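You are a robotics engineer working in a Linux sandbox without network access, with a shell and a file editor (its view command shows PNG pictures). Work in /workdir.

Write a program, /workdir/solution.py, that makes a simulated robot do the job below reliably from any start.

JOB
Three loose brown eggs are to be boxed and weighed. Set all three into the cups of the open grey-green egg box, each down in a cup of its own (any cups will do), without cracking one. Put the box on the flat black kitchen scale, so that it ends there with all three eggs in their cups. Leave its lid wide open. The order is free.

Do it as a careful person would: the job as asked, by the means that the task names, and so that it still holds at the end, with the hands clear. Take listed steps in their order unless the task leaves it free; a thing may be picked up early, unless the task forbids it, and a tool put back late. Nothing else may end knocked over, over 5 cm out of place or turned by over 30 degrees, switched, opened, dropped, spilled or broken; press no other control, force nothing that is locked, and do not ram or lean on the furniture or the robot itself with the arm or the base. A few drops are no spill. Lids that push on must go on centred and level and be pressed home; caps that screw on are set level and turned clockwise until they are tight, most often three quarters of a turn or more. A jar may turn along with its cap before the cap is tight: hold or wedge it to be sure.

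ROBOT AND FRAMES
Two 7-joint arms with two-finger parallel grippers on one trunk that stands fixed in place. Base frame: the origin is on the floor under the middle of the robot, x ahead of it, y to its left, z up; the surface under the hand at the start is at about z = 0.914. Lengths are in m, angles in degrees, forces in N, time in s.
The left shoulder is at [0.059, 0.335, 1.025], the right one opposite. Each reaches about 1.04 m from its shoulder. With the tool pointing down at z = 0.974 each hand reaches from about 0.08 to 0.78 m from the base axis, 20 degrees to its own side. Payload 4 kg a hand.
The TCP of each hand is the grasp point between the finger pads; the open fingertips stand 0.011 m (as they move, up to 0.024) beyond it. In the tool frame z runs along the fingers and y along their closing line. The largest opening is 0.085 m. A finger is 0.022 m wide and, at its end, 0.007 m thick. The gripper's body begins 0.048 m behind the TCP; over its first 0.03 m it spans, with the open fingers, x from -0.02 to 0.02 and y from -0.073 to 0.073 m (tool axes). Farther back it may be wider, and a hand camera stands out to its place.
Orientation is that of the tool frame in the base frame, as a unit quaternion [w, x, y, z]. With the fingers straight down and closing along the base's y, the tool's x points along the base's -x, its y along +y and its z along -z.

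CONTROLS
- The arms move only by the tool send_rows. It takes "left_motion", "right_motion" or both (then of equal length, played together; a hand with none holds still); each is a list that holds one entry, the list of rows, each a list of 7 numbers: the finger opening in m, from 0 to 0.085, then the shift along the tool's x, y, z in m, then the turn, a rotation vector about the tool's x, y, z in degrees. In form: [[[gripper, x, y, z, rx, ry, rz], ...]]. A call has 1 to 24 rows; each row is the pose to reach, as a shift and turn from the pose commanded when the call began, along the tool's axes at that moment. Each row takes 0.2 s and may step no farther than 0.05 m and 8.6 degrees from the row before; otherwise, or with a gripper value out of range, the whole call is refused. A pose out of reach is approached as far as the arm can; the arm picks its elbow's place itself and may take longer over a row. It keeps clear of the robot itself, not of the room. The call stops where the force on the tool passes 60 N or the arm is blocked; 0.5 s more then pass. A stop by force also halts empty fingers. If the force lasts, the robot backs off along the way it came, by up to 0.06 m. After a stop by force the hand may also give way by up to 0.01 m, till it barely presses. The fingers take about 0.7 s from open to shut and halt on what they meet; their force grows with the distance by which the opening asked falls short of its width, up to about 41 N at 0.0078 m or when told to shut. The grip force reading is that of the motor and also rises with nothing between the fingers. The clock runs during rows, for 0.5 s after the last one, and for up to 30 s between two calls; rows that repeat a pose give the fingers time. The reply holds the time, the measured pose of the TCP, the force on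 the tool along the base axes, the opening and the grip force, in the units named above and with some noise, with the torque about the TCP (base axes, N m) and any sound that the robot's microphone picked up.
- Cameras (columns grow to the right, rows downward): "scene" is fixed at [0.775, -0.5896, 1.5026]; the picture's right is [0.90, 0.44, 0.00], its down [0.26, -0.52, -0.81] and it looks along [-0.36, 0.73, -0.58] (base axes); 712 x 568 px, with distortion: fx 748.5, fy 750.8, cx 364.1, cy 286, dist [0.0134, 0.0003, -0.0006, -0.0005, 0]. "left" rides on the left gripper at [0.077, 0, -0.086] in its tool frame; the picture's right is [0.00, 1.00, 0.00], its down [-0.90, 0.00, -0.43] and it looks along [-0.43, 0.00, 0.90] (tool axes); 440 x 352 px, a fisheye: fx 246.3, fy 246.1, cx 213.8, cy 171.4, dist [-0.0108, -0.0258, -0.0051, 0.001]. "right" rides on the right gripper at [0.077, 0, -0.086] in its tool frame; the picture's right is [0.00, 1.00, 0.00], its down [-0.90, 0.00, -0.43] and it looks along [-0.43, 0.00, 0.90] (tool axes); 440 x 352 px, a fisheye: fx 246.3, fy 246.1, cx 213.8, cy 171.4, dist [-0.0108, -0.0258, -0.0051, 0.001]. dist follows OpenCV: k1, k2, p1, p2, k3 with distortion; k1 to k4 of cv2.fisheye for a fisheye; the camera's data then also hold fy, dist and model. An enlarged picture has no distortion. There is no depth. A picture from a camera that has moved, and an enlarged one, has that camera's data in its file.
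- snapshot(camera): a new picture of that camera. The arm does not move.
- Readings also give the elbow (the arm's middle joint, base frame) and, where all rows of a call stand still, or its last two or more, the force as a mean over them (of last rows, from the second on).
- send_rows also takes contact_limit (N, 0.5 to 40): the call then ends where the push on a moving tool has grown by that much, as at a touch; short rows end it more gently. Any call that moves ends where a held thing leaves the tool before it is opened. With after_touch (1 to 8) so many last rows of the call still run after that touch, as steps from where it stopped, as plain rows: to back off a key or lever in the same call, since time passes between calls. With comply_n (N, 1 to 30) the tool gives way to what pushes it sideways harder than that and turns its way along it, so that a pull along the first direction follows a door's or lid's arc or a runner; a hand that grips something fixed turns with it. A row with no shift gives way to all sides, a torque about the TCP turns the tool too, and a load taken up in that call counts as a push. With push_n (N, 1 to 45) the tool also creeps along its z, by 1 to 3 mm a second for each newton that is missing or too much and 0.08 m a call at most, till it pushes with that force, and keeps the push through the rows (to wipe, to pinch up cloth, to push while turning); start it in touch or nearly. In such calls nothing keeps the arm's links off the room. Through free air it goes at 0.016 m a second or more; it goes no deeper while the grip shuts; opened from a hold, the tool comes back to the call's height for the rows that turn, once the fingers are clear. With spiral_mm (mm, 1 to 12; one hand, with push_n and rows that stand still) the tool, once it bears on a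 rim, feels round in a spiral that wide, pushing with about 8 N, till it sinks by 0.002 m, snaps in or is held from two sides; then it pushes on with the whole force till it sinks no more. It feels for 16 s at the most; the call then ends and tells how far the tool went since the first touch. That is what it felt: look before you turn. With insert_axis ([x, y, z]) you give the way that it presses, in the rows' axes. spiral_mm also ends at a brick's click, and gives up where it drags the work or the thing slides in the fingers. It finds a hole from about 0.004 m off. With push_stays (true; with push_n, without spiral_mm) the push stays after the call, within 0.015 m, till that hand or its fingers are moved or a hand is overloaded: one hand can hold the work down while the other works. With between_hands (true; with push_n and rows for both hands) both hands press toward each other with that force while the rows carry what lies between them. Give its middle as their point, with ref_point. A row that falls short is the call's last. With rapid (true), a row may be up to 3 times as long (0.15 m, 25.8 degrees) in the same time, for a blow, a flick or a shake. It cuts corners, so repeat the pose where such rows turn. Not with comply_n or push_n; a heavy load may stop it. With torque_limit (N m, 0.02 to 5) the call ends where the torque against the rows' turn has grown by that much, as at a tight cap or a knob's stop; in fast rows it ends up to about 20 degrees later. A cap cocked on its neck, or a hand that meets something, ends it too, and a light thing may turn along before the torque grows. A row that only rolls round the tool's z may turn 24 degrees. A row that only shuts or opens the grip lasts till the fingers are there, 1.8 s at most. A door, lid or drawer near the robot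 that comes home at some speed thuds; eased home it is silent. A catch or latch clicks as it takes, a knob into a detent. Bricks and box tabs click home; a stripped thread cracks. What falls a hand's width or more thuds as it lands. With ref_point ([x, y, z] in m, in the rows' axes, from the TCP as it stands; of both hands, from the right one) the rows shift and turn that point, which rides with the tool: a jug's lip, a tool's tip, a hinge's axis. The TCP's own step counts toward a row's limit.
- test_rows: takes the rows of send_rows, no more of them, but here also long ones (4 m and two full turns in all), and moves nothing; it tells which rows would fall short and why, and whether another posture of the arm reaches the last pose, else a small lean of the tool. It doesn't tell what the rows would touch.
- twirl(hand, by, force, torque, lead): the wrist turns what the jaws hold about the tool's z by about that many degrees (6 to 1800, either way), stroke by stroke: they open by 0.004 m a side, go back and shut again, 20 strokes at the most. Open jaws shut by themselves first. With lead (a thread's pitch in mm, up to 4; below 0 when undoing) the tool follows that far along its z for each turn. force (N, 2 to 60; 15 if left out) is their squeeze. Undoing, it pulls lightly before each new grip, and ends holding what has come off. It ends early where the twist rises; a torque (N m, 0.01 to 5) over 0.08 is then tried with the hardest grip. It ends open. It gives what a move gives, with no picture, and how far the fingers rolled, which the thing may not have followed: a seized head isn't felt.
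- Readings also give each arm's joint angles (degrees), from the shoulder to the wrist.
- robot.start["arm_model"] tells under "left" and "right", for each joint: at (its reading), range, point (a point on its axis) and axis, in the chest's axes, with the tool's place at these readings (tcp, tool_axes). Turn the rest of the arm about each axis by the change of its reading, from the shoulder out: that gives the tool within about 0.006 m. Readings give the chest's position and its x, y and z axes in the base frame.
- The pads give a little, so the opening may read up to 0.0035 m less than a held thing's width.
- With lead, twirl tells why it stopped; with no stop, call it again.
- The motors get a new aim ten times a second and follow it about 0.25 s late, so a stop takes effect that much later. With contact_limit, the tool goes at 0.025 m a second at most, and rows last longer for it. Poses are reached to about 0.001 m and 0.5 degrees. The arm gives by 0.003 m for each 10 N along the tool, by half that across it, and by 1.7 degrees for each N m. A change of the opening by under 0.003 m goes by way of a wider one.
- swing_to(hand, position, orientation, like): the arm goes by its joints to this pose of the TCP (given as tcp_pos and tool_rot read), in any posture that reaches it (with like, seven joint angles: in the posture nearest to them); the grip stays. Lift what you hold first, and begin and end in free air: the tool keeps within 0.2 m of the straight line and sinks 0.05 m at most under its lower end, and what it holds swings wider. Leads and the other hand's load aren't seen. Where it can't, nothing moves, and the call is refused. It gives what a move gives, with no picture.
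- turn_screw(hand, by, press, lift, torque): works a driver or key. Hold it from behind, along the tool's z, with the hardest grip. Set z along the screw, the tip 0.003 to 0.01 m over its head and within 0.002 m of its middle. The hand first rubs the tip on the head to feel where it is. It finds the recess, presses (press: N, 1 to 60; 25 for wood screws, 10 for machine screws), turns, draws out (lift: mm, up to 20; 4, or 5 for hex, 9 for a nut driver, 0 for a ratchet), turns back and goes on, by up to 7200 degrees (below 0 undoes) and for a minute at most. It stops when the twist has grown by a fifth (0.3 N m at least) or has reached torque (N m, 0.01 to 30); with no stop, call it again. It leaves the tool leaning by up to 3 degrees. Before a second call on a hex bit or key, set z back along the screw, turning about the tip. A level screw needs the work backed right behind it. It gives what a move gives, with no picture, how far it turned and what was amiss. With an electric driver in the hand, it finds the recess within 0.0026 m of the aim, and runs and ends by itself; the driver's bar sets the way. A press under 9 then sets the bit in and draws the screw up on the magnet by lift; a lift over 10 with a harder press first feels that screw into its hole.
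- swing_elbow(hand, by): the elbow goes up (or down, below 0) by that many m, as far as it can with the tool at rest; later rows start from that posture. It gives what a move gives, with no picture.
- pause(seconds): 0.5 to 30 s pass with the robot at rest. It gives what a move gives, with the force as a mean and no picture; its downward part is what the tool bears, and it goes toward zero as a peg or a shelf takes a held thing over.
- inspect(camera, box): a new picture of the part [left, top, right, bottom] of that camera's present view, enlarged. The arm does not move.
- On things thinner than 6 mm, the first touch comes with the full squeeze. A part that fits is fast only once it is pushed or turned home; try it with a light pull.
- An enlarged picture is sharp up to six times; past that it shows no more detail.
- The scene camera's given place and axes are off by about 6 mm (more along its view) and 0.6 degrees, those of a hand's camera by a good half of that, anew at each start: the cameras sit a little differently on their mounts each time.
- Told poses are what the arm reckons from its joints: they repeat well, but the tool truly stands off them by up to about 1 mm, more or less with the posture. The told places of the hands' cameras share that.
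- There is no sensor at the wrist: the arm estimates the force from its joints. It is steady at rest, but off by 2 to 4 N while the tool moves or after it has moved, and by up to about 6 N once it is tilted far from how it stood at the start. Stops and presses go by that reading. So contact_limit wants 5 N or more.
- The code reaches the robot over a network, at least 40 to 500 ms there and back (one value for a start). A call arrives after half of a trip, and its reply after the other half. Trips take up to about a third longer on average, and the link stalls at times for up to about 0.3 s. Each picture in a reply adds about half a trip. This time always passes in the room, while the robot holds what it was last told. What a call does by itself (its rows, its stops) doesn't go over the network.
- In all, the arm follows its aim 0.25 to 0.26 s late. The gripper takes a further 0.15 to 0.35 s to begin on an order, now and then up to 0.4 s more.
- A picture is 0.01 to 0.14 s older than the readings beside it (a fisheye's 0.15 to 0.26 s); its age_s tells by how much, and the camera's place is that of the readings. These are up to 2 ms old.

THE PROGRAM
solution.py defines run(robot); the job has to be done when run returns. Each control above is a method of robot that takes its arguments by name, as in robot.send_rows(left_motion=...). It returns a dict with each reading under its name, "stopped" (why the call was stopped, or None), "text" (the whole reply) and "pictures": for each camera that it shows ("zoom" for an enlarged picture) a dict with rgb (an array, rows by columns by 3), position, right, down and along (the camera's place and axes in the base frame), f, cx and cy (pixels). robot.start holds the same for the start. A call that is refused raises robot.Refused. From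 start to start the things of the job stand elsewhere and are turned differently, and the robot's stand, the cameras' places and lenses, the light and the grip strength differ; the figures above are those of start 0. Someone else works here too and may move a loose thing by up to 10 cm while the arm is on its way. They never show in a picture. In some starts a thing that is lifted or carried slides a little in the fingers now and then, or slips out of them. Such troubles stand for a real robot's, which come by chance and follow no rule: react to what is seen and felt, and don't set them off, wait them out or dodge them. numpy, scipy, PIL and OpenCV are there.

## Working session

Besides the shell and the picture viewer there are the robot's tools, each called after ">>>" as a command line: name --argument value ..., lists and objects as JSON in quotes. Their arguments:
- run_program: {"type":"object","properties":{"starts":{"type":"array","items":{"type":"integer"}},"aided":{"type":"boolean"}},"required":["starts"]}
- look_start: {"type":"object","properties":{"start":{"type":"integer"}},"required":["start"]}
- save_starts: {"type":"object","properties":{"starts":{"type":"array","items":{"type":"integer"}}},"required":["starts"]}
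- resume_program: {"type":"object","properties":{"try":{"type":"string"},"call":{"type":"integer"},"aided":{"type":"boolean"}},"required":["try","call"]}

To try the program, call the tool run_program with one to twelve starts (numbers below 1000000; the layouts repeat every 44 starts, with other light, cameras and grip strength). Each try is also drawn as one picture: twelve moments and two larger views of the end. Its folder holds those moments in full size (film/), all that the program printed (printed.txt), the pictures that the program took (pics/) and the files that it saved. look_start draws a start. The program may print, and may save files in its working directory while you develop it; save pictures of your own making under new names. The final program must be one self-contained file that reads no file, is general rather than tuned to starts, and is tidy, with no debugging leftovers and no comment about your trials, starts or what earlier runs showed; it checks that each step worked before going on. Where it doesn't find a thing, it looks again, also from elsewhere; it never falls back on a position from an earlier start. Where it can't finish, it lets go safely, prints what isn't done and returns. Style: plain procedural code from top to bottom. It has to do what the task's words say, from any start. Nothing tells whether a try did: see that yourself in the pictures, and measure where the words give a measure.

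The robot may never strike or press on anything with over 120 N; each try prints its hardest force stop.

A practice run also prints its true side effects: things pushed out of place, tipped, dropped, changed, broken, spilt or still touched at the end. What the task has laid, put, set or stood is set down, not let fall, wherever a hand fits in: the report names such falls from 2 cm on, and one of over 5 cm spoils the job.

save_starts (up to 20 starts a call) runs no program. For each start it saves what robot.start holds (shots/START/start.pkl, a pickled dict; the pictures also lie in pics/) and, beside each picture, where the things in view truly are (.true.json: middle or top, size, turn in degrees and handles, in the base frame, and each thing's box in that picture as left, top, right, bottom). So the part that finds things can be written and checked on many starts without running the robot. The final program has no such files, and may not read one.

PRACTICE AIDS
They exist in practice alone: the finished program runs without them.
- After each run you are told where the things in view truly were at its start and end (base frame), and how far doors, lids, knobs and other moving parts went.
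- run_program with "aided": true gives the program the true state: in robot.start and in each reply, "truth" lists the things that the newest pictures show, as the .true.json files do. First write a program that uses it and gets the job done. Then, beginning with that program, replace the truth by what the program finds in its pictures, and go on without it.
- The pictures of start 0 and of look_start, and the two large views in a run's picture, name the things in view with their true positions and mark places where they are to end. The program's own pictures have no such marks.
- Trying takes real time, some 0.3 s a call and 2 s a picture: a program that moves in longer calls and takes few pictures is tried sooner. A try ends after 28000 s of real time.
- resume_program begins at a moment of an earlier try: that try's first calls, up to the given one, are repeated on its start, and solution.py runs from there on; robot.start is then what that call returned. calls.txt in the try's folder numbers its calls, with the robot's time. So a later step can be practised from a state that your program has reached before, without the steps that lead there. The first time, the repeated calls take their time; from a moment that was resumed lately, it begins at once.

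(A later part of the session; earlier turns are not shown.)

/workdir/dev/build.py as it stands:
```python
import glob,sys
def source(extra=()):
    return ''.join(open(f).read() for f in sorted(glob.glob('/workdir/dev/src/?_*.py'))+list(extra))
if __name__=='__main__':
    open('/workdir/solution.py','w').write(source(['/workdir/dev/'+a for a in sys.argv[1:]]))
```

```bash
cd /workdir/dev; cat src/e_arm.py src/f_plan.py
```

```text
# ---------------------------------------------------------------- the arms

def arm_model(start, hand):
    model = start['arm_model'][hand]
    chest, axes = np.array(start['chest position']), np.array(start['chest axes'])
    return dict(at=np.array(model['at']), range=np.array(model['range']),
                point=np.array(model['point']) @ axes + chest, axis=unit(np.array(model['axis']) @ axes),
                tcp=np.array(model['tcp']) @ axes + chest, axes=(np.array(model['tool_axes']) @ axes).T)


def forward(arm, joints):
    """The TCP, the tool's axes and the Jacobian for each row of joint angles."""
    turns = turn((joints - arm['at'])[..., None] * arm['axis'])
    axes, shift = np.broadcast_to(np.eye(3), (len(joints), 3, 3)), 0
    points, shafts = [], []
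    for j in range(7):
        points.append(axes @ arm['point'][j] + shift)
        shafts.append(axes @ arm['axis'][j])
        axes = axes @ turns[:, j]
        shift = points[-1] - axes @ arm['point'][j]
    tcp, shafts = axes @ arm['tcp'] + shift, np.stack(shafts, 1)
    jacobian = np.concatenate([np.cross(shafts, tcp[:, None] - np.stack(points, 1)), 0.3 * shafts], -1)
    return tcp, axes @ arm['axes'], jacobian.swapaxes(1, 2)


def follow(arm, joints, start, goal):
    """Foresee moves from start to goal: the joints at the end, and how near any came to its stop."""
    steps = 1 + int(max(norm((goal - start)[:, :3]).max() / 0.06, norm((goal - start)[:, 3:]).max() / 14))
    slack = np.full(len(joints), 90.0)
    for pose in np.linspace(start, goal, steps + 1)[1:]:
        wanted = tool_axes(pose)
        for _ in range(2):
            tcp, axes, jacobian = forward(arm, joints)
            error = np.hstack([pose[:, :3] - tcp, 0.15 * np.cross(axes, wanted, axis=1).sum(2)])
            pull = np.linalg.solve(jacobian @ jacobian.swapaxes(1, 2) + 1e-4 * np.eye(6), error[..., None])
            joints = joints + np.degrees((jacobian * pull).sum(1))
        room = np.minimum(joints - arm['range'][:, 0], arm['range'][:, 1] - joints).min(1)
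        slack = np.minimum(slack, np.where(norm(error) < 0.03, room, -1))
    tcp = forward(arm, joints)[0]
    return joints, np.where(norm(goal[:, :3] - tcp) < 0.002, slack, -1)


def outreach(arm, pose):
    """How much farther the wrist could be from the shoulder, and the way in which it lies."""
    shoulder, elbow, wrist = arm['point'][[1, 3, 5]]
    way = pose[..., :3] - norm(arm['tcp'] - wrist) * tool_axes(pose)[..., 2] - shoulder
    return norm(elbow - shoulder) + norm(wrist - elbow) - norm(way), unit(way)


def stretch_cost(arm, pose):
    """Grows as the wrist nears the end of the arm's reach."""
    spare = outreach(arm, pose)[0]
    return np.where(spare > 0.008, (np.maximum(0.045 - spare, 0) / 0.03) ** 2, np.inf)


# ---------------------------------------------------------------- room to move

def finger_tip(gap):
    return np.interp(gap, (0, 0.042, 0.06, WIDE), (0.024, 0.0225, 0.019, 0.011))


def finger_points(gap):
    """Points on both fingers in the tool's frame, for each opening."""
    finger = np.vstack([grid(np.linspace(-0.011, 0.011, 4), (0, 0.007), (0, -0.007, -0.016, -0.026, -0.037)),
                        grid((-0.007, 0.007), (0.013,), (-0.006, -0.015, -0.025, -0.035)),
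                        grid((-0.014, 0, 0.014), (0.004, 0.018, 0.031), (-0.048,))])
    gap = np.asarray(gap, float)[..., None, None]
    finger = finger + gap / 2 * Y + finger_tip(gap) * Z
    return np.concatenate([finger, finger * (1, -1, 1)], -2)


def hand_balls(gap):
    """The hand as balls (x, y, z, radius) in the tool's frame, for each opening."""
    body = np.vstack([grid((0,), (-0.053, -0.025, 0, 0.025, 0.053), (-0.066,), (0.026,)),
                      grid((0,), (0,), (-0.1, -0.14, -0.18, -0.23, -0.29), (0.05,)),
                      grid((-0.038,), (0,), (-0.094, -0.11), (0.025,)),
                      grid((0.06, 0.083), (0,), (-0.098,), (0.026,)),
                      grid((0.06,), (-0.033, 0, 0.033), (-0.152,), (0.026,))])
    fingers = finger_points(gap)
    fingers = np.concatenate([fingers, 0 * fingers[..., :1]], -1)
    return np.concatenate([fingers, np.broadcast_to(body, fingers.shape[:-2] + body.shape)], -2)


def egg_balls(egg):
    return np.array([(*(egg['at'] + along * egg['axis']), EGG_RADIUS) for along in (-0.0015, 0.0115)])


def box_balls(box):
    row = np.linspace(-0.061, 0.061, 5)
    points = np.vstack([grid(row, (-0.036, 0, 0.036), (0.017,)),
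                        lid_points(grid(row, (0.02, 0.055, 0.09), (-0.017,)))])
    return np.column_stack([placed(box, points), np.full(len(points), 0.019)])


def from_block(points, centre, half):
    excess = np.abs(points - centre) - half
    return norm(np.maximum(excess, 0)) + np.minimum(excess.max(-1), 0)


def from_rod(points, a, b, radius):
    part = np.clip((points - a) @ (b - a) / ((b - a) @ (b - a)), 0, 1)
    return norm(points - a - part[..., None] * (b - a)) - radius


def from_box(points, box):
    local = (points - box['at']) @ box['axes']
    local[..., 0] = np.abs(local[..., 0])
    posts = from_rod(local, np.array([0.025, 0, 0.02]), np.array([0.025, 0, 0.0445]), 0.0065)
    lid = from_block((local - HINGE) @ about(X, LID_RISE), (0, 0.053, -0.017), TRAY)
    # Fingers work in and just over the tray; there it counts as that much lower.
    sunk = box.get('sunk', 0.0)
    return np.minimum(np.minimum(posts, lid), from_block(local, (TRAY[2] - sunk) * Z, TRAY))


def map_value(chart, points):
    cells = np.clip(np.rint((points[..., :2] - MAP_CORNER) / MAP_CELL).astype(int), 0, np.array(MAP_SHAPE) - 1)
    return chart[cells[..., 0], cells[..., 1]]


def from_things(points, world):
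    """The distance of each point from the scale, the box and the eggs."""
    distances = [from_rod(points, *egg_balls(egg)[:, :3], EGG_RADIUS) for egg in world['eggs']]
    if world['scale']:
        distances.append(from_block((points - world['scale']['at']) @ world['scale']['axes'], SCALE[2] * Z, SCALE))
    if world['box']:
        distances.append(from_box(points, world['box']))
    return np.min([np.ones(points.shape[:-1]), *distances], axis=0)


def clearances(pose, balls, world):
    """How far the balls stay from the counter, from known things and from whatever else lies about."""
    points = pose[..., None, :3] + balls[..., :3] @ tool_axes(pose).swapaxes(-1, -2)
    height = points[..., 2] - COUNTER
    clutter = np.hypot(map_value(world['free'], points), np.maximum(height - 0.03, 0))
    return [(distance - balls[..., 3]).min(-1) for distance in (height, from_things(points, world), clutter)]


def crowding_cost(pose, above, gap, world):
    """Grows as the hand passes nearer to things on its way down from above to pose."""
    balls = hand_balls(gap)
    counter, things, clutter = np.min([clearances(pose + part * (above - pose), balls, world)
                                       for part in (0, 0.25, 0.6)], axis=0)
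    cost = sum(weight * np.maximum(1 - room / wanted, 0) ** 2
               for room, wanted, weight in ((counter, 0.005, 3), (things, 0.009, 4), (clutter, 0.008, 1)))
    return np.where((counter > 0.0015) & (things > 0.001), cost, np.inf)


# ---------------------------------------------------------------- planning
# A set of options is a dict of arrays with one row to an option. Each has a pose, the pose
# above it from which it is approached, the opening of the fingers and a cost.

def subset(options, index):
    return {key: value[index] for key, value in options.items()}


def joined(sets):
    return {key: np.concatenate([options[key] for options in sets]) for key in sets[0]}


def sorted_by_cost(options):
    order = np.argsort(options['cost'], kind='stable')
    return subset(options, order[np.isfinite(options['cost'][order])])


def within_reach(arm, options):
    stretch = np.maximum(stretch_cost(arm, options['pose']), stretch_cost(arm, options['above']))
    return sorted_by_cost(dict(options, cost=options['cost'] + stretch))


def unhindered(options, world):
    crowding = crowding_cost(options['pose'], options['above'], options['gap'], world)
    return sorted_by_cost(dict(options, cost=options['cost'] + crowding))


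def routed(arm, options):
    """The options that the arm can get to from their start and joints, spinning either way round."""
    count = len(options['cost'])
    spin = (options['pose'][:, 5] - options['start'][:, 5]) % 360
    options = dict(joined([options, options]), spin=np.concatenate([spin, spin - 360]))
    options = subset(options, np.abs(options['spin']) < 300)
    if not count:
        return options
    for key in ('pose', 'above'):
        options[key][:, 5] = options['start'][:, 5] + options['spin']
    joints, slack = follow(arm, options['joints'], options['start'], options['above'])
    slack = np.minimum(slack, follow(arm, joints, options['above'], options['pose'])[1])
    effort = np.abs(joints - options['joints']).sum(1) / 500 + (np.maximum(25 - slack, 0) / 15) ** 2
    return sorted_by_cost(dict(options, joints=joints, cost=np.where(slack > 7, options['cost'] + effort, np.inf)))


def best_options(arm, options, world, wanted):
    """The cheapest options that the arm can carry out; the dear checks are made batch by batch."""
    options = within_reach(arm, options)
    found = routed(arm, subset(options, slice(0)))
    for first in range(0, min(len(options['cost']), 3000), 300):
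        if len(found['cost']) >= wanted and found['cost'][wanted - 1] < options['cost'][first] + 0.5:
            break
        batch = routed(arm, unhindered(subset(options, slice(first, first + 300)), world))
        found = sorted_by_cost(joined([found, batch]))
    return subset(found, slice(wanted))


def setting_out(options, start, joints, cost):
    count = len(options['cost'])
    return dict(options, start=np.tile(start, (count, 1)), joints=np.tile(joints, (count, 1)),
                cost=options['cost'] + cost)


def from_here(job, hand, options):
    """The options as the arm would set out now: it likes to stay where it is, and shuns a pose that has failed."""
    pose = hand_pose(job, hand)
    cost = sum(3 * near(options['pose'], failed) for failed in job['failed']) - 1.2 * near(options['above'], pose)
    return setting_out(options, pose, hand_joints(job, hand), cost)


def egg_grips(egg, to_cup):
    """Ways to take an egg: best across its widest ring and, for a cup, leaning toward its point."""
    ways = np.vstack([(0, 0), grid((10, 20, 28, 36, 44), np.arange(0, 360, 15))])
    pointing = about(Z, heading(egg['axis']) + ways[:, 1]) @ about(Y, -ways[:, 0]) @ -Z
    closing = unit(np.cross(pointing, egg['axis']) + 1e-6 * np.cross(pointing, X))
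    axes = np.stack([np.cross(closing, pointing), closing, pointing], -1)
    axes = (axes[:, None] @ about(Z, np.arange(0, 360, 15))).reshape(-1, 3, 3)
    axes = axes[np.abs(axes[:, 2, 1]) < 0.4]
    skew = 90 - angle_between(np.abs(axes[..., 1] @ egg['axis'])[:, None], 1.0)
    width = egg_extent(egg['axis'], axes[..., 1]) + egg_extent(egg['axis'], -axes[..., 1])
    middle = egg['at'] + (egg_skin(egg['axis'], axes[..., 1]) + egg_skin(egg['axis'], -axes[..., 1])) / 2
    cost = (np.minimum((skew / 12) ** 2, 4 + np.abs(skew - 90) / 20) + (axes[:, 2, 1] / 0.25) ** 2
            + (angle_between(axes[..., 2], -Z) / 55) ** 2)
    if to_cup:
        off_point = angle_between(axes[..., 2], egg['axis'])
        off_end = np.minimum(off_point, 192 - off_point)
        cost += (np.maximum(off_end - 40, 0) / 25) ** 2
    middle += 0.006 * axes[:, 2:, 0] * axes[..., 0]  # a leaning pad touches nearer to its low edge
    sets = []
    for depth, play, extra in ((0.0095, 0.018, 0), (0.0095, 0.009, 1), (0.0065, 0.018, 0.4), (0.0065, 0.009, 1.4)):
        pose = pose_of(middle - (finger_tip(width) - depth)[:, None] * axes[..., 2], axes)
        sets.append(dict(pose=pose, above=shifted(pose, 0.06 * Z), gap=width + play, width=width, cost=cost + extra))
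    return joined(sets)


def box_grips(box, taken):
    """Ways to take the box by the wall between two empty cups, near its centre of weight."""
    sets = []
    for a, b, extra in ((1, 4, 0.0), (3, 4, 0.4), (4, 5, 0.4), (0, 1, 3.0), (1, 2, 3.0)):
        if a in taken or b in taken:
            continue
        wall, closing = (CUPS[a] + CUPS[b]) / 2, unit(CUPS[b] - CUPS[a])
        lean, spin = grid(np.arange(-32, 33, 8), (0, 180)).T
        axes = box['axes'] @ about(closing, lean) @ np.column_stack([np.cross(Z, closing), closing, -Z]) @ about(Z, spin)
        middle = placed(box, wall - 0.008 * Z)
        pose = pose_of(middle - (finger_tip(0.028) - 0.010) * axes[..., 2], axes)
        sets.append(dict(pose=pose, above=shifted(pose, -0.07 * axes[..., 2]), gap=np.full(len(pose), 0.028),
                         cost=extra + (lean / 24) ** 2))
    return joined(sets) if sets else None


def in_hand(thing, pose):
    """A thing's place in the tool's frame."""
    axes = tool_axes(pose)
    return {key: axes.T @ (thing[key] - pose[:3] if key == 'at' else thing[key])
            for key in ('at', 'axis', 'axes') if key in thing}


def out_of_hand(held, pose):
    axes = tool_axes(pose)
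    return {key: axes @ held[key] + (pose[:3] if key == 'at' else 0) for key in ('at', 'axis', 'axes') if key in held}


def cup_places(held, box, cups):
    """Ways to lower a held egg into one of the cups of a level box until the fingers reach the rim."""
    sets = []
    for end, steepest in ((1, 36), (-1, 24)):
        low = end * held['axis']
        if low[2] < -0.1:
            continue
        tilt = np.degrees(np.arctan2(low[0], low[2]))
        askew, spin = grid(np.arange(-steepest, steepest + 1, 12), np.arange(0, 360, 15)).T
        usable = np.abs(tilt + askew) < 48
        axes = (about(Z, heading(box['axes'][:, 0]) + spin) @ DOWN @ about(Y, -tilt - askew))[usable]
        askew = angle_between(axes @ low, -Z)
        drop = -(finger_points(2 * EGG_RADIUS) @ axes[:, 2].T).min(0)
        aim = axes @ (held['at'] + 0.008 * low)
        shift = np.column_stack([-aim[:, :2], drop + 0.0005])
        fall = RIM + shift[:, 2] + axes[:, 2] @ held['at'] - CUP_FLOOR - (EGG_POINTED if end > 0 else EGG_BLUNT)
        cost = ((askew / steepest * 1.5) ** 2 + np.interp(fall, (0.012, 0.018, 0.024, 0.04), (0, 1, 6, 20))
                - 0.4 * axes[:, 2, 0])
        for cup, extra in cups.items():
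            pose = pose_of(placed(box, CUPS[cup]) + shift, axes)
            sets.append(dict(pose=pose, above=shifted(pose, 0.06 * Z), gap=np.full(len(pose), 2 * EGG_RADIUS + 0.008),
                             cup=np.full(len(pose), cup), cost=cost + extra))
    return joined(sets)


def cup_costs(taken):
    """The cups to choose from: a front one first, which levels the box; best the corners, which leave it a grip."""
    weight = 1.0 if len(taken) < EGG_COUNT - 1 else 0.4
    return {cup: weight * sum([CUPS[cup, 0] == 0] + [norm(CUPS[cup] - CUPS[other]) < 0.06 for other in taken])
            for cup in range(len(CUPS)) if cup not in taken and min({cup} | taken) < 3}


def box_places(held, stances):
    """Ways to set a held box down in one of the stances (foot, yaw, cost), level or a little tipped."""
    sets = []
    for tip in (0, 10):
        boxes = standing_box(stances[:, :3], stances[:, 3], tip)
        axes = boxes['axes'] @ held['axes'].T
        pose = pose_of(boxes['at'] - axes @ held['at'], axes)
        sets.append(dict(pose=pose, above=shifted(pose, 0.04 * Z), gap=np.full(len(pose), 0.028),
                         cost=stances[:, 4] + (10 - tip) / 50))
    return joined(sets)


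def box_stances(feet, costs, shoulder, world):
    """Where there is room for the box and its lid; best with the lid turned away from the arm."""
    index, yaw = grid(np.arange(len(feet)), np.arange(0, 360, 15)).T
    feet, costs = feet[index.astype(int)], costs[index.astype(int)]
    boxes = standing_box(feet, yaw, BOX_TIP)
    balls = box_balls(dict(at=0, axes=np.eye(3)))
    points = boxes['at'][:, None] + balls[:, :3] @ boxes['axes'].swapaxes(1, 2)
    on_scale = feet[:, 2] > COUNTER + SCALE[2]
    room = (from_things(points, dict(world, scale=None) if on_scale.all() else world) - balls[:, 3]).min(1)
    clutter = (map_value(world['free'], points) - balls[:, 3]).min(1)
    away = wrapped(yaw + 90 - heading(feet - shoulder))
    costs = costs + (away / 80) ** 2 + 3 * np.maximum(1 - room / 0.04, 0) ** 2 + 0.7 * (clutter < 0.01)
    return np.column_stack([feet, yaw, costs])[(room > 0.008) & (on_scale | (clutter > 0.005))]


def spare_spots(shoulder, step):
    """Spots on the counter that both arms reach, with a cost that favours the arm at this shoulder."""
    spots = grid(np.arange(0.42, 0.67, step), np.arange(-0.2, 0.21, step) + shoulder[1] / 10, (COUNTER,))
    return spots, (np.maximum(norm((spots - shoulder)[:, :2]) - 0.55, 0) / 0.07) ** 2


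def counter_places(egg, pose, gap, shoulder, world):
    """Ways to set a held egg down in the open, best with its point away from the given shoulder."""
    spots, costs = spare_spots(shoulder, 0.03)
    spots[:, 2] += egg_extent(egg['axis'], -Z)
    room = np.minimum(from_things(spots, world), map_value(world['free'], spots) + 0.01)
    costs = np.where(room > 0.045, costs + (np.maximum(0.11 - room, 0) / 0.035) ** 2, np.inf)
    index, spin = grid(np.argsort(costs)[:8], np.arange(0, 360, 20)).T
    spots, costs = spots[index.astype(int)], costs[index.astype(int)]
    away = wrapped(heading(egg['axis']) + spin - heading(spots - shoulder)) * norm(egg['axis'][:2])
    places = pose_of(spots + about(Z, spin) @ (pose[:3] - egg['at']), about(Z, spin) @ tool_axes(pose))
    return dict(pose=places, above=shifted(places, 0.03 * Z), gap=np.full(len(places), gap),
                cost=costs + (away / 50) ** 2)


def level_box(box):
    foot, yaw, _ = box_stance(box)
    return dict(standing_box(foot, yaw, 0), sunk=0.004)


def egg_places(job, egg, grip, to_cup, world):
    if to_cup:
        return cup_places(in_hand(egg, grip['pose']), world['box'], cup_costs(taken_cups(world)))
    return counter_places(egg, grip['pose'], grip['width'] + 0.014, job['shoulder'], world)


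def stances_for(job, to_scale, world):
    if to_scale:
        return box_stances(placed(world['scale'], PAN)[None], np.zeros(1), job['shoulder'], world)
    stances = box_stances(*spare_spots(job['shoulder'], 0.04), job['shoulder'], world)
    return stances[np.argsort(stances[:, 4])[:60]]


def best_move(job, hand, grips, grip_world, places_for, place_world):
    """The cheapest grip that leads on to a place, with that place and the cost of both; or None."""
    arm = job['arms'][hand]
    grips = best_options(arm, from_here(job, hand, grips), grip_world, 24)
    places = []
    for index in range(len(grips['cost'])):
        grip = subset(grips, index)
        options = setting_out(places_for(grip), grip['above'], grip['joints'], grip['cost'])
        places.append(dict(options, grip=np.full(len(options['cost']), index)))
    best = best_options(arm, joined(places), place_world, 1) if places else None
    if not places or not len(best['cost']):
        return None
    return dict(hand=hand, grip=subset(grips, best['grip'][0]), place=subset(best, 0), cost=best['cost'][0])


def plan_egg(job, hand, egg, to_cup):
    world = dict(job['world'], eggs=[other for other in job['world']['eggs'] if other is not egg])
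    there = dict(world, box=level_box(world['box'])) if to_cup else world
    plan = best_move(job, hand, egg_grips(egg, to_cup), world,
                     lambda grip: egg_places(job, egg, grip, to_cup, there), there)
    return plan and dict(plan, egg=egg, final=to_cup)


def plan_box(job, hand, to_scale):
    box, taken = job['world']['box'], taken_cups(job['world'])
    there = without_box(job['world'])
    grips, stances = box_grips(box, taken), stances_for(job, to_scale, there)
    plan = grips and best_move(job, hand, grips, dict(job['world'], box=dict(box, sunk=0.034)),
                               lambda grip: box_places(in_hand(box, grip['pose']), stances), there)
    return plan and dict(plan, final=to_scale)


def cheapest(plans):
    """The cheapest of some plans; one that only brings its thing nearer counts as dearer."""
    return min(filter(None, plans), key=lambda plan: plan['cost'] + (0 if plan['final'] else 6), default=None)


def shut_in(job, egg, box):
    """Whether the box, once it stands there, would leave no good grip on this egg."""
    world = dict(job['world'], eggs=[], box=box)
    grips = subset(within_reach(job['arms'][job['server']], egg_grips(egg, False)), slice(600))
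    with_box, without = (unhindered(grips, dict(world, box=it))['cost'].min(initial=20) for it in (box, None))
    return with_box > without + 1.5


def next_plan(job):
    """The next move toward the goal, or None if there is no way."""
    world, server = job['world'], job['server']
    job['shoulder'] = job['arms'][server]['point'][1]
    eggs = sorted(loose_eggs(world), key=lambda egg: norm(egg['at'] - job['shoulder']) + abs(egg['axis'][2]))
    if not on_pan(world):
        plan = plan_box(job, server, True)
        if not plan or plan['cost'] > 7:
            plan = cheapest([plan] + [plan_box(job, hand, False) for hand in HANDS])
        if not plan:
            return cheapest(plan_egg(job, hand, egg, False) for egg in eggs for hand in HANDS
                            if min(from_box(egg['at'], world['box']), norm(egg['at'] - world['scale']['at']) - 0.1) < 0.08)
        if plan['final']:
            box = out_of_hand(in_hand(world['box'], plan['grip']['pose']), plan['place']['pose'])
            for egg in eggs:
                if from_box(egg['at'], box) < 0.09 and shut_in(job, egg, box):
                    return plan_egg(job, server, egg, False) or plan
        return plan
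    plans = []
    for egg in eggs:
        plans.append(plan_egg(job, server, egg, True))
        if plans[-1] and plans[-1]['cost'] < 7.5:
            return plans[-1]
    return cheapest(plans + [plan_egg(job, hand, egg, False) for egg in eggs for hand in HANDS])
```

```bash
cd /workdir/dev; cat src/g_move.py src/h_act.py; cat log.py
```

```text
# ---------------------------------------------------------------- moving

def hand_pose(job, hand):
    w, x, y, z = job['now'][hand + '_tool_rot']
    return pose_of(np.array(job['now'][hand + '_tcp_pos']), Rotation.from_quat([x, y, z, w]).as_matrix(),
                   job['spin'][hand])


def hand_joints(job, hand):
    return np.array(job['now'][hand + '_joint angles'])


def squeezing(job, hand):
    return job['now'][hand + '_grasp_force'] > 2.5 and job['now'][hand + '_finger_gap'] > 0.008


def spaced(start, goal, pace):
    """Poses from start to goal, a row apart."""
    axes = tool_axes(np.linspace(start, goal, 9))
    rows = max(norm((goal - start)[:3]) / pace, 8 * turn_between(axes[:-1], axes[1:]).max() / 7.5)
    return list(np.linspace(start, goal, int(rows) + 2)[1:])


def drive(job, hand, poses, gap, **limits):
    """Send the tool through the poses; False if it was stopped or fell short."""
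    for first in range(0, len(poses), 22):
        start, part = hand_pose(job, hand), np.array(poses[first:first + 22])
        axes = tool_axes(start)
        rows = np.column_stack([np.full(len(part), gap), (part[:, :3] - start[:3]) @ axes,
                                Rotation.from_matrix(axes.T @ tool_axes(part)).as_rotvec(degrees=True)])
        job['now'] = job['robot'].send_rows(**{hand + '_motion': [rows.tolist()]}, **limits)
        job['spin'][hand], job['gap'][hand] = (start[5] + part[-1, 5]) / 2, gap
        end = hand_pose(job, hand)
        job['spin'][hand] = end[5]
        if job['now']['stopped'] or norm((end - part[-1])[:3]) > 0.006 or norm((end - part[-1])[3:]) > 3:
            return False
    return True


def go(job, hand, goal, gap):
    """Go slowly and straight to a pose."""
    return drive(job, hand, spaced(hand_pose(job, hand), goal, 0.012), gap)


def set_fingers(job, hand, gap):
    return drive(job, hand, [hand_pose(job, hand)], gap)


def travel(job, hand, goal, gap, world, load=None):
    """Go to a pose over whatever lies on the way, and come to rest there."""
    start = hand_pose(job, hand)
    pace, balls = (0.04, hand_balls(gap)) if load is None else (0.028, np.vstack([hand_balls(gap), load]))
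    line = np.array([start] + spaced(start, goal, pace))
    lifts = np.arange(0, 0.2, 0.01)
    room = np.min(clearances(shifted(line[:, None], lifts[:, None] * Z), balls, world), axis=0)
    needed = lifts[np.minimum(room, 0.018).argmax(1)]
    rows_apart = np.abs(np.subtract.outer(np.arange(len(line)), np.arange(len(line))))
    line[:, 2] += (needed - 0.012 * np.maximum(rows_apart - 1, 0)).max(1)
    spare, way = outreach(job['arms'][hand], line)
    line[:, :2] -= (np.maximum(0.008 - spare, 0) / norm(way[:, :2]) ** 2)[:, None] * way[:, :2]
    return drive(job, hand, spaced(start, line[0], pace) + list(line[1:]) + spaced(line[-1], goal, pace) + [goal], gap)


def go_to_lookout(job, hand, lookout):
    """Raise the open hand to a pose for looking, with its last joint unwound."""
    start, arm = hand_pose(job, hand), job['arms'][hand]
    if norm(start[:3] - lookout[:3]) < 0.005 and job['gap'][hand] == WIDE:
        return
    goals = np.array([lookout, lookout], float)
    goals[:, 5] = start[5] + (lookout[5] - start[5]) % 360 - np.array([0, 360])
    joints, slack = follow(arm, np.tile(hand_joints(job, hand), (2, 1)), np.tile(start, (2, 1)), goals)
    best = np.argmin(np.abs(joints[:, 6]) + 400 * (slack < 3))
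    if slack[best] >= 3 and travel(job, hand, goals[best], WIDE, job['world']):
        return
    start = hand_pose(job, hand)
    go(job, hand, shifted(start, max(COUNTER + 0.25 - start[2], 0) * Z), job['gap'][hand])
    x, y, z, w = Rotation.from_matrix(tool_axes(goals[0])).as_quat().tolist()
    try:
        job['now'] = job['robot'].swing_to(hand=hand, position=list(lookout[:3]), orientation=[w, x, y, z])
    except job['robot'].Refused:
        pass  # the pictures are then taken from where the hand is
    set_fingers(job, hand, WIDE)


def go_to_lookouts(job, lookouts):
    """The lower hand goes first, out from under the other."""
    for hand in sorted(HANDS, key=lambda hand: hand_pose(job, hand)[2]):
        go_to_lookout(job, hand, lookouts[hand])


# ---------------------------------------------------------------- the steps of the job

def lower(job, hand, poses, gap, short):
    """Go down through the poses, feeling for a touch; True if that ends at most so far short."""
    for _ in range(2):
        start = hand_pose(job, hand)
        keys = [start] + [pose for pose in poses[:-1] if pose[2] < start[2]] + poses[-1:]
        rows = [pose for a, b in zip(keys, keys[1:]) for pose in spaced(a, b, 0.004)]
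        drive(job, hand, rows, gap, contact_limit=6)
        if norm((hand_pose(job, hand) - poses[-1])[:3]) < short:
            return True
        if job['now'][hand + '_wrist_force'][2] > 5:
            break
    return False


def rise(job, hand, height, gap):
    goal = shifted(hand_pose(job, hand), height * Z)
    drive(job, hand, spaced(hand_pose(job, hand), goal, 0.015) + [goal], gap)


def grip_egg(job, hand, width):
    """Close in on the egg until the pads press lightly, far short of what cracks a shell.

    The fingers stop short of the shell, then meet it in one step: to end only just on it can make the drive kick.
    """
    for gap in [*np.arange(width + 0.001, job['gap'][hand] - 0.003, 0.0042)[::-1], width - 0.0042, width - 0.0073]:
        touching = job['now'][hand + '_grasp_force'] > 1.2
        set_fingers(job, hand, job['gap'][hand] - 0.0031 if touching else gap)
        if job['now'][hand + '_grasp_force'] > 4.5:
            return True
    return False


def look_at_egg(job, hand, egg):
    """The egg as the hand sees it from close by, or None if it is no longer about there.

    One view tells little of how an egg lies, so another way of lying has to fit far better to count.
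    """
    views = [take_picture(job, hand)]
    same, other = refit_egg([egg], views, (0.012, 0.012, 0.002, 4, 4, 15)), refit_egg(resting_eggs(egg), views)
    seen = other if other['match'] > same['match'] + 0.2 else same
    return seen if seen['match'] > 0.6 and seen['seen'] > 0.5 and norm(seen['at'] - egg['at']) < 0.015 else None


def look_at_box(job, view):
    """Note where the box stands as the hand sees it from close by; False if it is no longer about there."""
    box = refit_box(job['world']['box'], [view], (0.004, 0.004, 0, 0, 0, 2.5))
    found = box['match'] > 0.48 and looks_like_box([view], box)
    if found:
        job['world']['box'] = box
    return found


def take_egg(job, plan):
    """Look at the egg from just above it, grip it and lift it. Gives the plan as it turns out, or None."""
    hand, world, egg = plan['hand'], job['world'], plan['egg']
    for _ in range(3):
        seen = travel(job, hand, plan['grip']['above'], WIDE, world) and look_at_egg(job, hand, egg)
        if not seen:
            return None
        egg.update(seen)
        plan = plan_egg(job, hand, egg, plan['final'])
        if not plan:
            return None
        if near(plan['grip']['above'], hand_pose(job, hand)):
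            break
    grip = plan['grip']
    if not (travel(job, hand, grip['above'], grip['gap'], world)
            and go(job, hand, shifted(grip['pose'], 0.035 * Z), grip['gap'])
            and lower(job, hand, [grip['pose']], grip['gap'], 0.003) and grip_egg(job, hand, grip['width'])):
        job['failed'].append(grip['pose'])
        return None
    held = in_hand(egg, hand_pose(job, hand))
    held['at'][1] = 0
    world['eggs'] = [other for other in world['eggs'] if other is not egg]
    job['holding'][hand] = dict(held, width=grip['width'], pose=grip['pose'])
    rise(job, hand, 0.025, job['gap'][hand])
    return plan if squeezing(job, hand) else None


def look_at_held_egg(job, hand, view):
    """Note where the egg now sits between the fingers; False if it is gone."""
    pose, held = hand_pose(job, hand), job['holding'][hand]
    seen = refit_egg([out_of_hand(held, pose)], [view], (0.004, 0.004, 0.004, 12, 12, 12))
    if seen['match'] > 0.55:
        held.update(in_hand(seen, pose))
    return squeezing(job, hand)


def best_place(job, hand, options, world):
    best = best_options(job['arms'][hand], from_here(job, hand, options), world, 1)
    return subset(best, 0) if len(best['cost']) else None


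def egg_place(job, hand, to_cup):
    """The best place for the egg as it is held now, or None."""
    world, held = job['world'], job['holding'][hand]
    if to_cup:
        world = dict(world, box=level_box(world['box']))
    return best_place(job, hand, egg_places(job, out_of_hand(held, held['pose']), held, to_cup, world), world)


def carry_egg(job, hand, place, to_cup):
    """Carry the egg over its place and look again. Gives the place as it turns out, or None."""
    world = job['world']
    for _ in range(3):
        if not (place and travel(job, hand, place['above'], job['gap'][hand], world, egg_balls(job['holding'][hand]))):
            return None
        view = take_picture(job, hand)
        if not look_at_held_egg(job, hand, view) or (to_cup and not look_at_box(job, view)):
            return None
        place = egg_place(job, hand, to_cup)
        if place and near(place['above'], hand_pose(job, hand)):
            break
    return place


def set_egg_down(job, hand, place, to_cup):
    """Lower the egg and let go. The first one in the box rocks it level on the way down."""
    world, gap, held = job['world'], job['gap'][hand], job['holding'][hand]
    entry = place['pose']
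    if to_cup:
        cup = CUPS[place['cup']]
        entry = shifted(entry, placed(world['box'], cup) - placed(level_box(world['box']), cup))
    top = shifted(entry, max(place['above'][2] - entry[2], 0.04 if to_cup else 0) * Z)
    if not (travel(job, hand, top, gap, world, egg_balls(held))
            and go(job, hand, shifted(entry, (0.025 if to_cup else 0.012) * Z), gap)
            and lower(job, hand, [shifted(entry, 0.003 * Z), place['pose']], gap, 0.006 if to_cup else 0.012)):
        job['failed'].append(place['pose'])
        return False
    set_fingers(job, hand, place['gap'] + held['width'] - 2 * EGG_RADIUS if to_cup else place['gap'])
    world['eggs'].append(out_of_hand(job['holding'].pop(hand), hand_pose(job, hand)))
    if to_cup:
        world['box'] = standing_box(*box_stance(world['box'])[:2], 0)
    rise(job, hand, 0.06, job['gap'][hand])
    return True


def move_egg(job, plan):
    plan = take_egg(job, plan)
    place = plan and carry_egg(job, plan['hand'], plan['place'], plan['final'])
    return bool(place) and set_egg_down(job, plan['hand'], place, plan['final'])


def take_box(job, plan):
    """Look at the box from just above it, pinch the wall between two cups and lift it. Gives the plan, or None."""
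    hand, world = plan['hand'], job['world']
    for _ in range(3):
        if not (travel(job, hand, plan['grip']['above'], WIDE, world) and look_at_box(job, take_picture(job, hand))):
            return None
        plan = plan_box(job, hand, plan['final'])
        if not plan:
            return None
        if near(plan['grip']['above'], hand_pose(job, hand)):
            break
    grip = plan['grip']
    if not (travel(job, hand, grip['above'], grip['gap'], world)
            and go(job, hand, (grip['above'] + grip['pose']) / 2, grip['gap'])
            and lower(job, hand, [grip['pose']], grip['gap'], 0.004)
            and set_fingers(job, hand, 0) and squeezing(job, hand)):
        job['failed'].append(grip['pose'])
        return None
    job['holding'][hand] = in_hand(world['box'], hand_pose(job, hand))
    rise(job, hand, 0.04, 0)
    return plan if squeezing(job, hand) else None


def box_place(job, hand, to_scale):
    """The best place for the box as it is held now, or None."""
    world = without_box(job['world'])
    return best_place(job, hand, box_places(job['holding'][hand], stances_for(job, to_scale, world)), world)


def carry_box(job, hand, place, to_scale):
    """Carry the box over its place and look again. Gives the place as it turns out, or None."""
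    for _ in range(3):
        held = job['holding'][hand]
        if not (place and travel(job, hand, place['above'], 0, without_box(job['world']), box_balls(held))
                and squeezing(job, hand)):
            return None
        views, pose = [take_picture(job, hand)], hand_pose(job, hand)
        box = refit_box(out_of_hand(held, pose), views, (0.006, 0.006, 0.006, 6, 6, 6))
        if box['match'] > 0.55:
            job['holding'][hand] = in_hand(box, pose)
        place = box_place(job, hand, to_scale)
        if place and near(place['above'], pose):
            break
    return place


def set_box_down(job, hand, place, to_scale):
    """Lower the box until it bears, let go and draw the fingers out of its cups."""
    if not (travel(job, hand, place['above'], 0, without_box(job['world']), box_balls(job['holding'][hand]))
            and go(job, hand, shifted(place['pose'], 0.022 * Z), 0)
            and lower(job, hand, [shifted(place['pose'], -0.002 * Z)], 0, 0.022)):
        job['failed'].append(place['pose'])
        return False
    set_fingers(job, hand, place['gap'])
    pose = hand_pose(job, hand)
    foot, yaw, _ = box_stance(out_of_hand(job['holding'].pop(hand), pose))
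    foot[2] = COUNTER + PAN[2] * to_scale
    job['world']['box'] = standing_box(foot, yaw, BOX_TIP)
    go(job, hand, shifted(pose, 0.07 * unit(Z - tool_axes(pose)[:, 2])), place['gap'])
    return True


def move_box(job, plan):
    plan = take_box(job, plan)
    place = plan and carry_box(job, plan['hand'], plan['place'], plan['final'])
    return bool(place) and set_box_down(job, plan['hand'], place, plan['final'])


def let_go_here(job, hand):
    """Lower whatever the hand holds until it bears, open the fingers a little and back away."""
    if job['holding'].pop(hand, None) and squeezing(job, hand):
        lower(job, hand, [shifted(hand_pose(job, hand), -0.2 * Z)], job['gap'][hand], 0)
    gap = min(job['now'][hand + '_finger_gap'] + 0.01, WIDE)
    set_fingers(job, hand, gap)
    rise(job, hand, 0.06, gap)


def free_hand(job, hand):
    """After a step that went wrong: put what the hand still holds on a free part of the counter."""
    for _ in range(2):
        if hand in job['holding'] and squeezing(job, hand):
            rise(job, hand, 0.03, job['gap'][hand])
            if 'axis' in job['holding'][hand]:
                place = carry_egg(job, hand, egg_place(job, hand, False), False)
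                done = place and set_egg_down(job, hand, place, False)
            else:
                place = carry_box(job, hand, box_place(job, hand, False), False)
                done = place and set_box_down(job, hand, place, False)
            if done:
                return
    let_go_here(job, hand)


def left_to_do(world):
    """What of the job is not done, in words."""
    missing = [f'the {name} was not found' for name in ('scale', 'box') if not world[name]]
    if missing:
        return missing
    if not on_pan(world):
        missing.append('the box is not on the scale')
    if len(taken_cups(world)) < EGG_COUNT:
        missing.append(f'only {len(taken_cups(world))} of {EGG_COUNT} eggs are seen in their cups')
    return missing


def work(job):
    """Look and move things until the job is seen to be done or no way is left."""
    stuck = 0
    survey(job)
    for _ in range(20):
        if not left_to_do(job['world']):
            return
        plan = job['world']['scale'] and job['world']['box'] and next_plan(job)
        stuck = 0 if plan else stuck + 1
        if stuck == 3:
            return
        if plan:
            idle = HANDS[plan['hand'] == 'left']
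            go_to_lookout(job, idle, ASIDE[idle])
            if not (move_egg(job, plan) if 'egg' in plan else move_box(job, plan)):
                free_hand(job, plan['hand'])
        survey(job)


def run(robot):
    job = dict(robot=robot, now=robot.start, arms={hand: arm_model(robot.start, hand) for hand in HANDS},
               spin=dict.fromkeys(HANDS, 0.0), gap=dict.fromkeys(HANDS, WIDE), tint={}, holding={}, failed=[],
               world=dict(scale=None, box=None, eggs=[], free=np.zeros(MAP_SHAPE)))
    job['mount'] = {hand: mount_error(robot.start['pictures'][hand], hand_pose(job, hand)) for hand in HANDS}
    try:
        work(job)
    except robot.Refused as refusal:
        print(f'The robot refused a call: {refusal}')
        for hand in list(job['holding']):
            let_go_here(job, hand)
    missing = left_to_do(job['world'])
    print(f"Not done: {'; '.join(missing)}." if missing else 'The box is on the scale with all three eggs in their cups.')


# ======== development logging
import pickle as _pickle, time as _time, traceback as _tb, functools as _ft
np.set_printoptions(suppress=True, linewidth=220, precision=3)
_S = dict(truth={}, clock=0, n=0, depth=0, last=[])


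def _note_truth(r):
    if 'clock' in r: _S['clock'] = r['clock']
    T = r.get('truth')
    if T:
        _S['last'] = T
        for t in T:
            if t['name'] != 'egg': _S['truth'][t['name']] = t


class _Tap:
    def __init__(self, robot):
        self.robot, self.start, self.Refused = robot, robot.start, robot.Refused
        self.file = open('log.pkl', 'wb') if type(robot).__name__ != 'Replay' else None
        if self.file: _S['out'] = open('log.txt', 'w')
        self.dump('start', {}, robot.start)

    def dump(self, name, kw, r):
        _note_truth(r)
        if self.file:
            r = dict(r, pictures={k: {a: b for a, b in v.items() if a != 'rgb'} for k, v in r.get('pictures', {}).items()})
            _pickle.dump((name, kw, r), self.file); self.file.flush()

    def __getattr__(self, name):
        def call(**kw):
            r = getattr(self.robot, name)(**kw)
            _S['n'] += 1
            self.dump(name, kw, r)
            if r.get('stopped'): _p('   STOP', str(r['stopped'])[:70])
            return r
        return call


def _p(*a):
    print(f"[{_S['n']} {_S['clock']:.0f}s]", *a, flush=True, file=_S.get('out'))


def _mm(v): return np.round(1000 * np.asarray(v), 1).tolist()


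def _egg(e):
    if not e: return 'None'
    s = f"{e['at'].round(3).tolist()} ax{e['axis'].round(1).tolist()} m{e.get('match', 0):.2f}"
    T = [t for t in _S['last'] if t['name'] == 'egg']
    if T:
        t = min(T, key=lambda t: norm(t['centre'] - e['at']))
        a = about(Z, t['yaw']) @ about(X, t['tilt']) @ Z; a = min((a, a * (-1, -1, 1), -a, a * (1, 1, -1)), key=lambda a: angle_between(a, e['axis']))
        s += f" err{np.round(1000 * (e['at'] + 0.0055 * e['axis'] - t['centre'])).astype(int).tolist()} {angle_between(a, e['axis']):.0f}d"
    return s


def _box(b):
    if not b: return 'None'
    foot, yaw, tip = box_stance(b)
    s = f"{foot.round(3).tolist()} y{yaw:.0f} t{tip:.0f} m{b.get('match', 0):.2f}"
    t = _S['truth'].get('egg box')
    if t and t in _S['last']:
        s += f" err{np.round(1000 * (placed(b, 0.017 * Z) - t['centre'])).astype(int).tolist()} y{wrapped(yaw - t['yaw']):.0f} t{tip - t['tilt']:.0f}"
    return s


def _scale(b):
    if not b: return 'None'
    s = f"{b['at'].round(3).tolist()} y{heading(b['axes'][:, 0]):.0f} m{b.get('match', 0):.2f}"
    t = _S['truth'].get('kitchen scale pan')
    if t: s += f" err{np.round(1000 * (placed(b, PAN) - t['top'])).astype(int).tolist()}"
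    return s


def _plan(p):
    if not p: return 'None'
    return f"{'egg' if 'egg' in p else 'box'} {p['hand']} final={p['final']} cost {p['cost']:.1f} grip {p['grip']['pose'].round(2).tolist()} place {p['place']['pose'].round(2).tolist()} cup {p['place'].get('cup')}"


def _wrap(name, show):
    f = globals()[name]

    @_ft.wraps(f)
    def g(*a, **k):
        t = _time.process_time()
        r = f(*a, **k)
        s = show(r, *a)
        if s is not None: _p(name, f'({_time.process_time() - t:.0f}s)', s)
        return r
    globals()[name] = g


def _hand(job, hand):
    n = job['now']
    return f"gap {1000 * n[hand + '_finger_gap']:.1f} F {n[hand + '_grasp_force']} w {n[hand + '_wrist_force']}"


def _world(job):
    w = job['world']
    return f"\n     scale {_scale(w['scale'])}\n     box {_box(w['box'])}" + ''.join(f"\n     egg {_egg(e)} cup {cup_of(e, w['box']) if w['box'] else None}" for e in w['eggs'])


_wrap('survey', lambda r, job: f"{r} {_world(job)}")
_wrap('next_plan', lambda r, job: _plan(r))
_wrap('look_at_egg', lambda r, job, hand, egg: _egg(r))
_wrap('look_at_held_egg', lambda r, job, hand, view: f"{r} {_egg(out_of_hand(job['holding'][hand], hand_pose(job, hand)))} in hand {_mm(job['holding'][hand]['at'])} {_hand(job, hand)}")
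_wrap('look_at_box', lambda r, job, view: f"{r} m{refit_box(job['world']['box'], [view], (0.004, 0.004, 0, 0, 0, 2.5))['match']:.2f} s{box_score([view], dict(at=job['world']['box']['at'][None], axes=job['world']['box']['axes'][None]))[0]:.2f}")
_wrap('grip_egg', lambda r, job, hand, width: f"{r} {_hand(job, hand)}")
_wrap('lower', lambda r, job, hand, poses, gap, short: f"{r} off {_mm((hand_pose(job, hand) - poses[-1])[:3])} {_hand(job, hand)}")
_wrap('take_box', lambda r, job, plan: f"{_plan(r)}\n     {_box(job['world']['box'])} {_hand(job, plan['hand'])}")
_wrap('take_egg', lambda r, job, plan: f"{_plan(r)}")
_wrap('carry_box', lambda r, job, hand, *a: f"{r and r['pose'].round(3).tolist()} {_box(out_of_hand(job['holding'][hand], hand_pose(job, hand)))}")
_wrap('carry_egg', lambda r, job, hand, *a: f"{r and (r['pose'].round(3).tolist(), r.get('cup'))} box {_box(job['world']['box'])}")
_wrap('set_box_down', lambda r, *a: f"{r}")
_wrap('set_egg_down', lambda r, *a: f"{r}")
_wrap('free_hand', lambda r, *a: '!!')
_wrap('drive', lambda r, job, hand, poses, *a: None if r else f"short {(hand_pose(job, hand) - poses[-1]).round(3).tolist()}")
_run = run


def run(robot):
    try:
        _run(_Tap(robot))
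    except Exception:
        print(_tb.format_exc()[-900:])
```

```bash
cd /workdir/dev; python build.py; cat hook.py mkresume.py v83.py summ.py; ls; ls /workdir/runs | tail -30
```

```text
"""helper: replay a try with hooks"""
import sys,glob,pickle,cv2,io,contextlib
from build import source
import replay
def load(run,start):
    d=glob.glob(f'/workdir/runs/{int(run):03d}_start{start}')[0]; f=open(glob.glob(d+'/**/log.pkl',recursive=True)[0],'rb'); L=[]
    while True:
        try: L.append(pickle.load(f))
        except EOFError: break
    files=sorted(glob.glob(d+'/pics/*.png'))
    for name,kw,r in L:
        for k in sorted(r['pictures']):
            f=files.pop(0); assert f.endswith(k+'.png'),(f,k)
            r['pictures'][k]['file']=f
    return L
def rgb(p):
    if 'rgb' not in p: p['rgb']=cv2.imread(p['file'])[...,::-1].copy()
    return p
exec(source())
np.set_printoptions(suppress=True,precision=3,linewidth=200)
def hp(s,h):
    w,x,y,z=s[h+'_tool_rot']; return pose_of(np.array(s[h+'_tcp_pos']),Rotation.from_quat([x,y,z,w]).as_matrix())
def tworld(T):
    w=dict(eggs=[],box=None,scale=None)
    for t in T:
        if t['name']=='egg':
            a=about(Z,t['yaw'])@about(X,t['tilt'])@Z; w['eggs'].append(dict(at=np.array(t['centre'])-0.0055*a,axis=a,centre=np.array(t['centre'])))
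        elif t['name']=='egg box':
            R=about(Z,t['yaw'])@about(X,-t['tilt']); w['box']=dict(at=np.array(t['centre'])-0.017*R[:,2],axes=R)
        elif t['name']=='kitchen scale pan': R=about(Z,t['yaw']+90); w['scale']=dict(at=np.array(t['top'])-R@PAN,axes=R)
    return w
def views_of(L,want=lambda i,name,hand,now:True):
    """yield (index, view with features, readings, truth world) for recorded pictures"""
    s=L[0][2]; mount={h:mount_error(rgb(s['pictures'][h]),hp(s,h)) for h in HANDS}; tint={}; now=s
    for i,(name,kw,r) in enumerate(L):
        if 'left_tcp_pos' in r: now=r
        if name=='inspect' and kw['camera'] not in tint: tint[kw['camera']]=counter_tint(rgb(r['pictures']['zoom'])['rgb'])
    now=s
    for i,(name,kw,r) in enumerate(L):
        if 'left_tcp_pos' in r: now=r
        if name in('snapshot','inspect') and want(i,name,kw['camera'],now):
            h=kw['camera']; pose=hp(now,h); v=dict(corrected(rgb(r['pictures'][h if name=='snapshot' else 'zoom']),pose,mount[h]),hand=h)
            yield i,with_features(v,tint[h],blind_part(v,pose,now[h+'_finger_gap'])),now,tworld(r.get('truth',[]))
def featim(v):
    im=np.dstack([v['dark']*255+v['bare']*70,v['green']*255+v['bare']*70,v['egg']*255+v['bare']*70]); im[np.isnan(im)]=30
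    return np.uint8(np.clip(im,0,255))
def draw(v,pts,col=(0,255,255),im=None):
    im=v['rgb'][...,::-1].copy() if im is None else im
    for p in project(v,pts):
        if np.isfinite(p).all() and abs(p).max()<5000: cv2.circle(im,tuple(np.int32(np.round(p))),1,col,-1)
    return im
from mont import mont
import sys,pickle,base64,zlib
from hook import load,rgb
from build import source
L=load(sys.argv[1],sys.argv[2]); s=L[0][2]
for p in s['pictures'].values(): rgb(p)
s['pictures'].pop('scene')
blob=base64.b64encode(zlib.compress(pickle.dumps(s))).decode()
open('/workdir/solution.py','w').write(source(['/workdir/dev/log.py'])+f'''

import base64 as _b64, zlib as _z
_work, _run3 = work, run
def work(job):
    job['now'] = job['robot'].pause(seconds=0.5)
    for h in HANDS: job['gap'][h] = job['now'][h + '_finger_gap']
    _work(job)
class _R:
    def __init__(s, r): s.r, s.Refused, s.start = r, r.Refused, _pickle.loads(_z.decompress(_b64.b64decode({blob!r})))
    def __getattr__(s, n): return getattr(s.r, n)
def run(robot): _run3(_R(robot))
''')
from hook import *
L=load(18,83)
for i,v,now,w in views_of(L,lambda i,n,h,now:i==85):
    egg=dict(at=np.array([0.361,-0.183,0.937]),axis=Z)
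    guesses=[egg]+resting_eggs(egg['at']-(egg_extent(egg['axis'],-Z)-EGG_RADIUS)*Z)
    ims=[]
    for g in guesses:
        e=refit_egg([g],[v]); print(e['at'],e['axis'],round(e['match'],2),e['seen'])
    im=cv2.resize(v['rgb'][...,::-1],None,fx=2,fy=2,interpolation=cv2.INTER_CUBIC)
    for e,c in ((refit_egg([egg],[v]),(0,255,0)),(refit_egg(guesses,[v]),(0,0,255))):
        for p in project(e['views'][0],egg_outline(e,e['views'][0])[0]):
            if np.isfinite(p).all(): cv2.circle(im,tuple(np.int32(2*p+0.5)),1,c,-1)
    c=cv2.resize(np.uint8(np.clip(np.nan_to_num(v['cool'])*400+160,0,255)),None,fx=2,fy=2)
    cv2.imwrite('a.png',np.hstack([im[100:,200:700],np.dstack([c]*3)[100:,200:700]]))
import sys,glob,re
for d in sorted(glob.glob(f'/workdir/runs/{int(sys.argv[1]):03d}_*')):
    L=open(glob.glob(d+'/**/log.txt',recursive=True)[0]).read().split('\n'); out=[]; prev=0
    for i,l in enumerate(L):
        m=re.match(r'\[(\d+) (\d+)s\] +(\w+) ?(?:\((\d+)s\))? ?(.*)',l)
        if not m: continue
        n,t,f,c,r=m.groups(); n=int(n)
        if f=='next_plan':
            w=r.split(); out.append(f"|{n}:{w[0][0].upper()}{w[1][0]}{'' if 'True' in w[2] else '~'}{w[4]}" if len(w)>2 else 'NOPLAN')
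        elif f=='survey' and n-prev>(19 if prev==0 else 8): out.append(f'survey{n-prev}')
        elif f=='STOP': out.append('stop' if 'changed by' in l else f'STOP[{l[-60:]}]')
        elif f=='drive' and 'STOP' not in L[i-1]: out.append(f'SHORT@{n}')
        elif f=='free_hand': out.append('FREE')
        elif f in('take_box','take_egg','carry_egg','carry_box','look_at_egg') and r.startswith('None'): out.append(f+'-None')
        elif f in('lower','grip_egg','set_egg_down','set_box_down','look_at_held_egg','look_at_box') and r.startswith('False'): out.append(f+'-False')
        elif f=='look_at_held_egg':
            z=float(re.search(r'in hand \[.*?, .*?, (.*?)\]',r).group(1))
            if z>18.5: out.append(f'slid{z:.0f}')
        if f not in('drive','STOP','survey'): prev=n
    print(d.split('start')[1],' '.join(out))
a.png
b.png
build.py
cal.py
cam.py
col.py
e1.py
e2.py
e3.py
e4.py
e5.py
ed.py
eggshape.py
emu.py
exp1.py
exp2.py
expo.py
falls.py
faults.py
feat.py
fing.py
fing2.py
geo.py
grid.py
help0.py
help1.py
help2.py
hook.py
hov.py
hov2.py
kin.py
lib.py
lib0.py
log.py
m0.png
m12.png
m24.png
m36.png
mkresume.py
mont.py
p1.txt
p2.txt
plantest.py
probe.py
replay.py
ridge.py
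sc.py
seat.py
src
src_v1
summ.py
truth.py
v56.py
v74.py
v82.py
v83.py
vote.py
vote2.py
019_start102
019_start103
019_start104
019_start105
019_start106
019_start107
019_start108
019_start109
019_start110
019_start111
020_start101
021_start101
022_start101
023_start101
024_start101
025_start101
026_start101
027_start101
028_start101
029_start101
030_start101
031_start101
032_start101
033_start101
034_start101
035_start101
036_start101
037_start101
038_start83
039_start82
```

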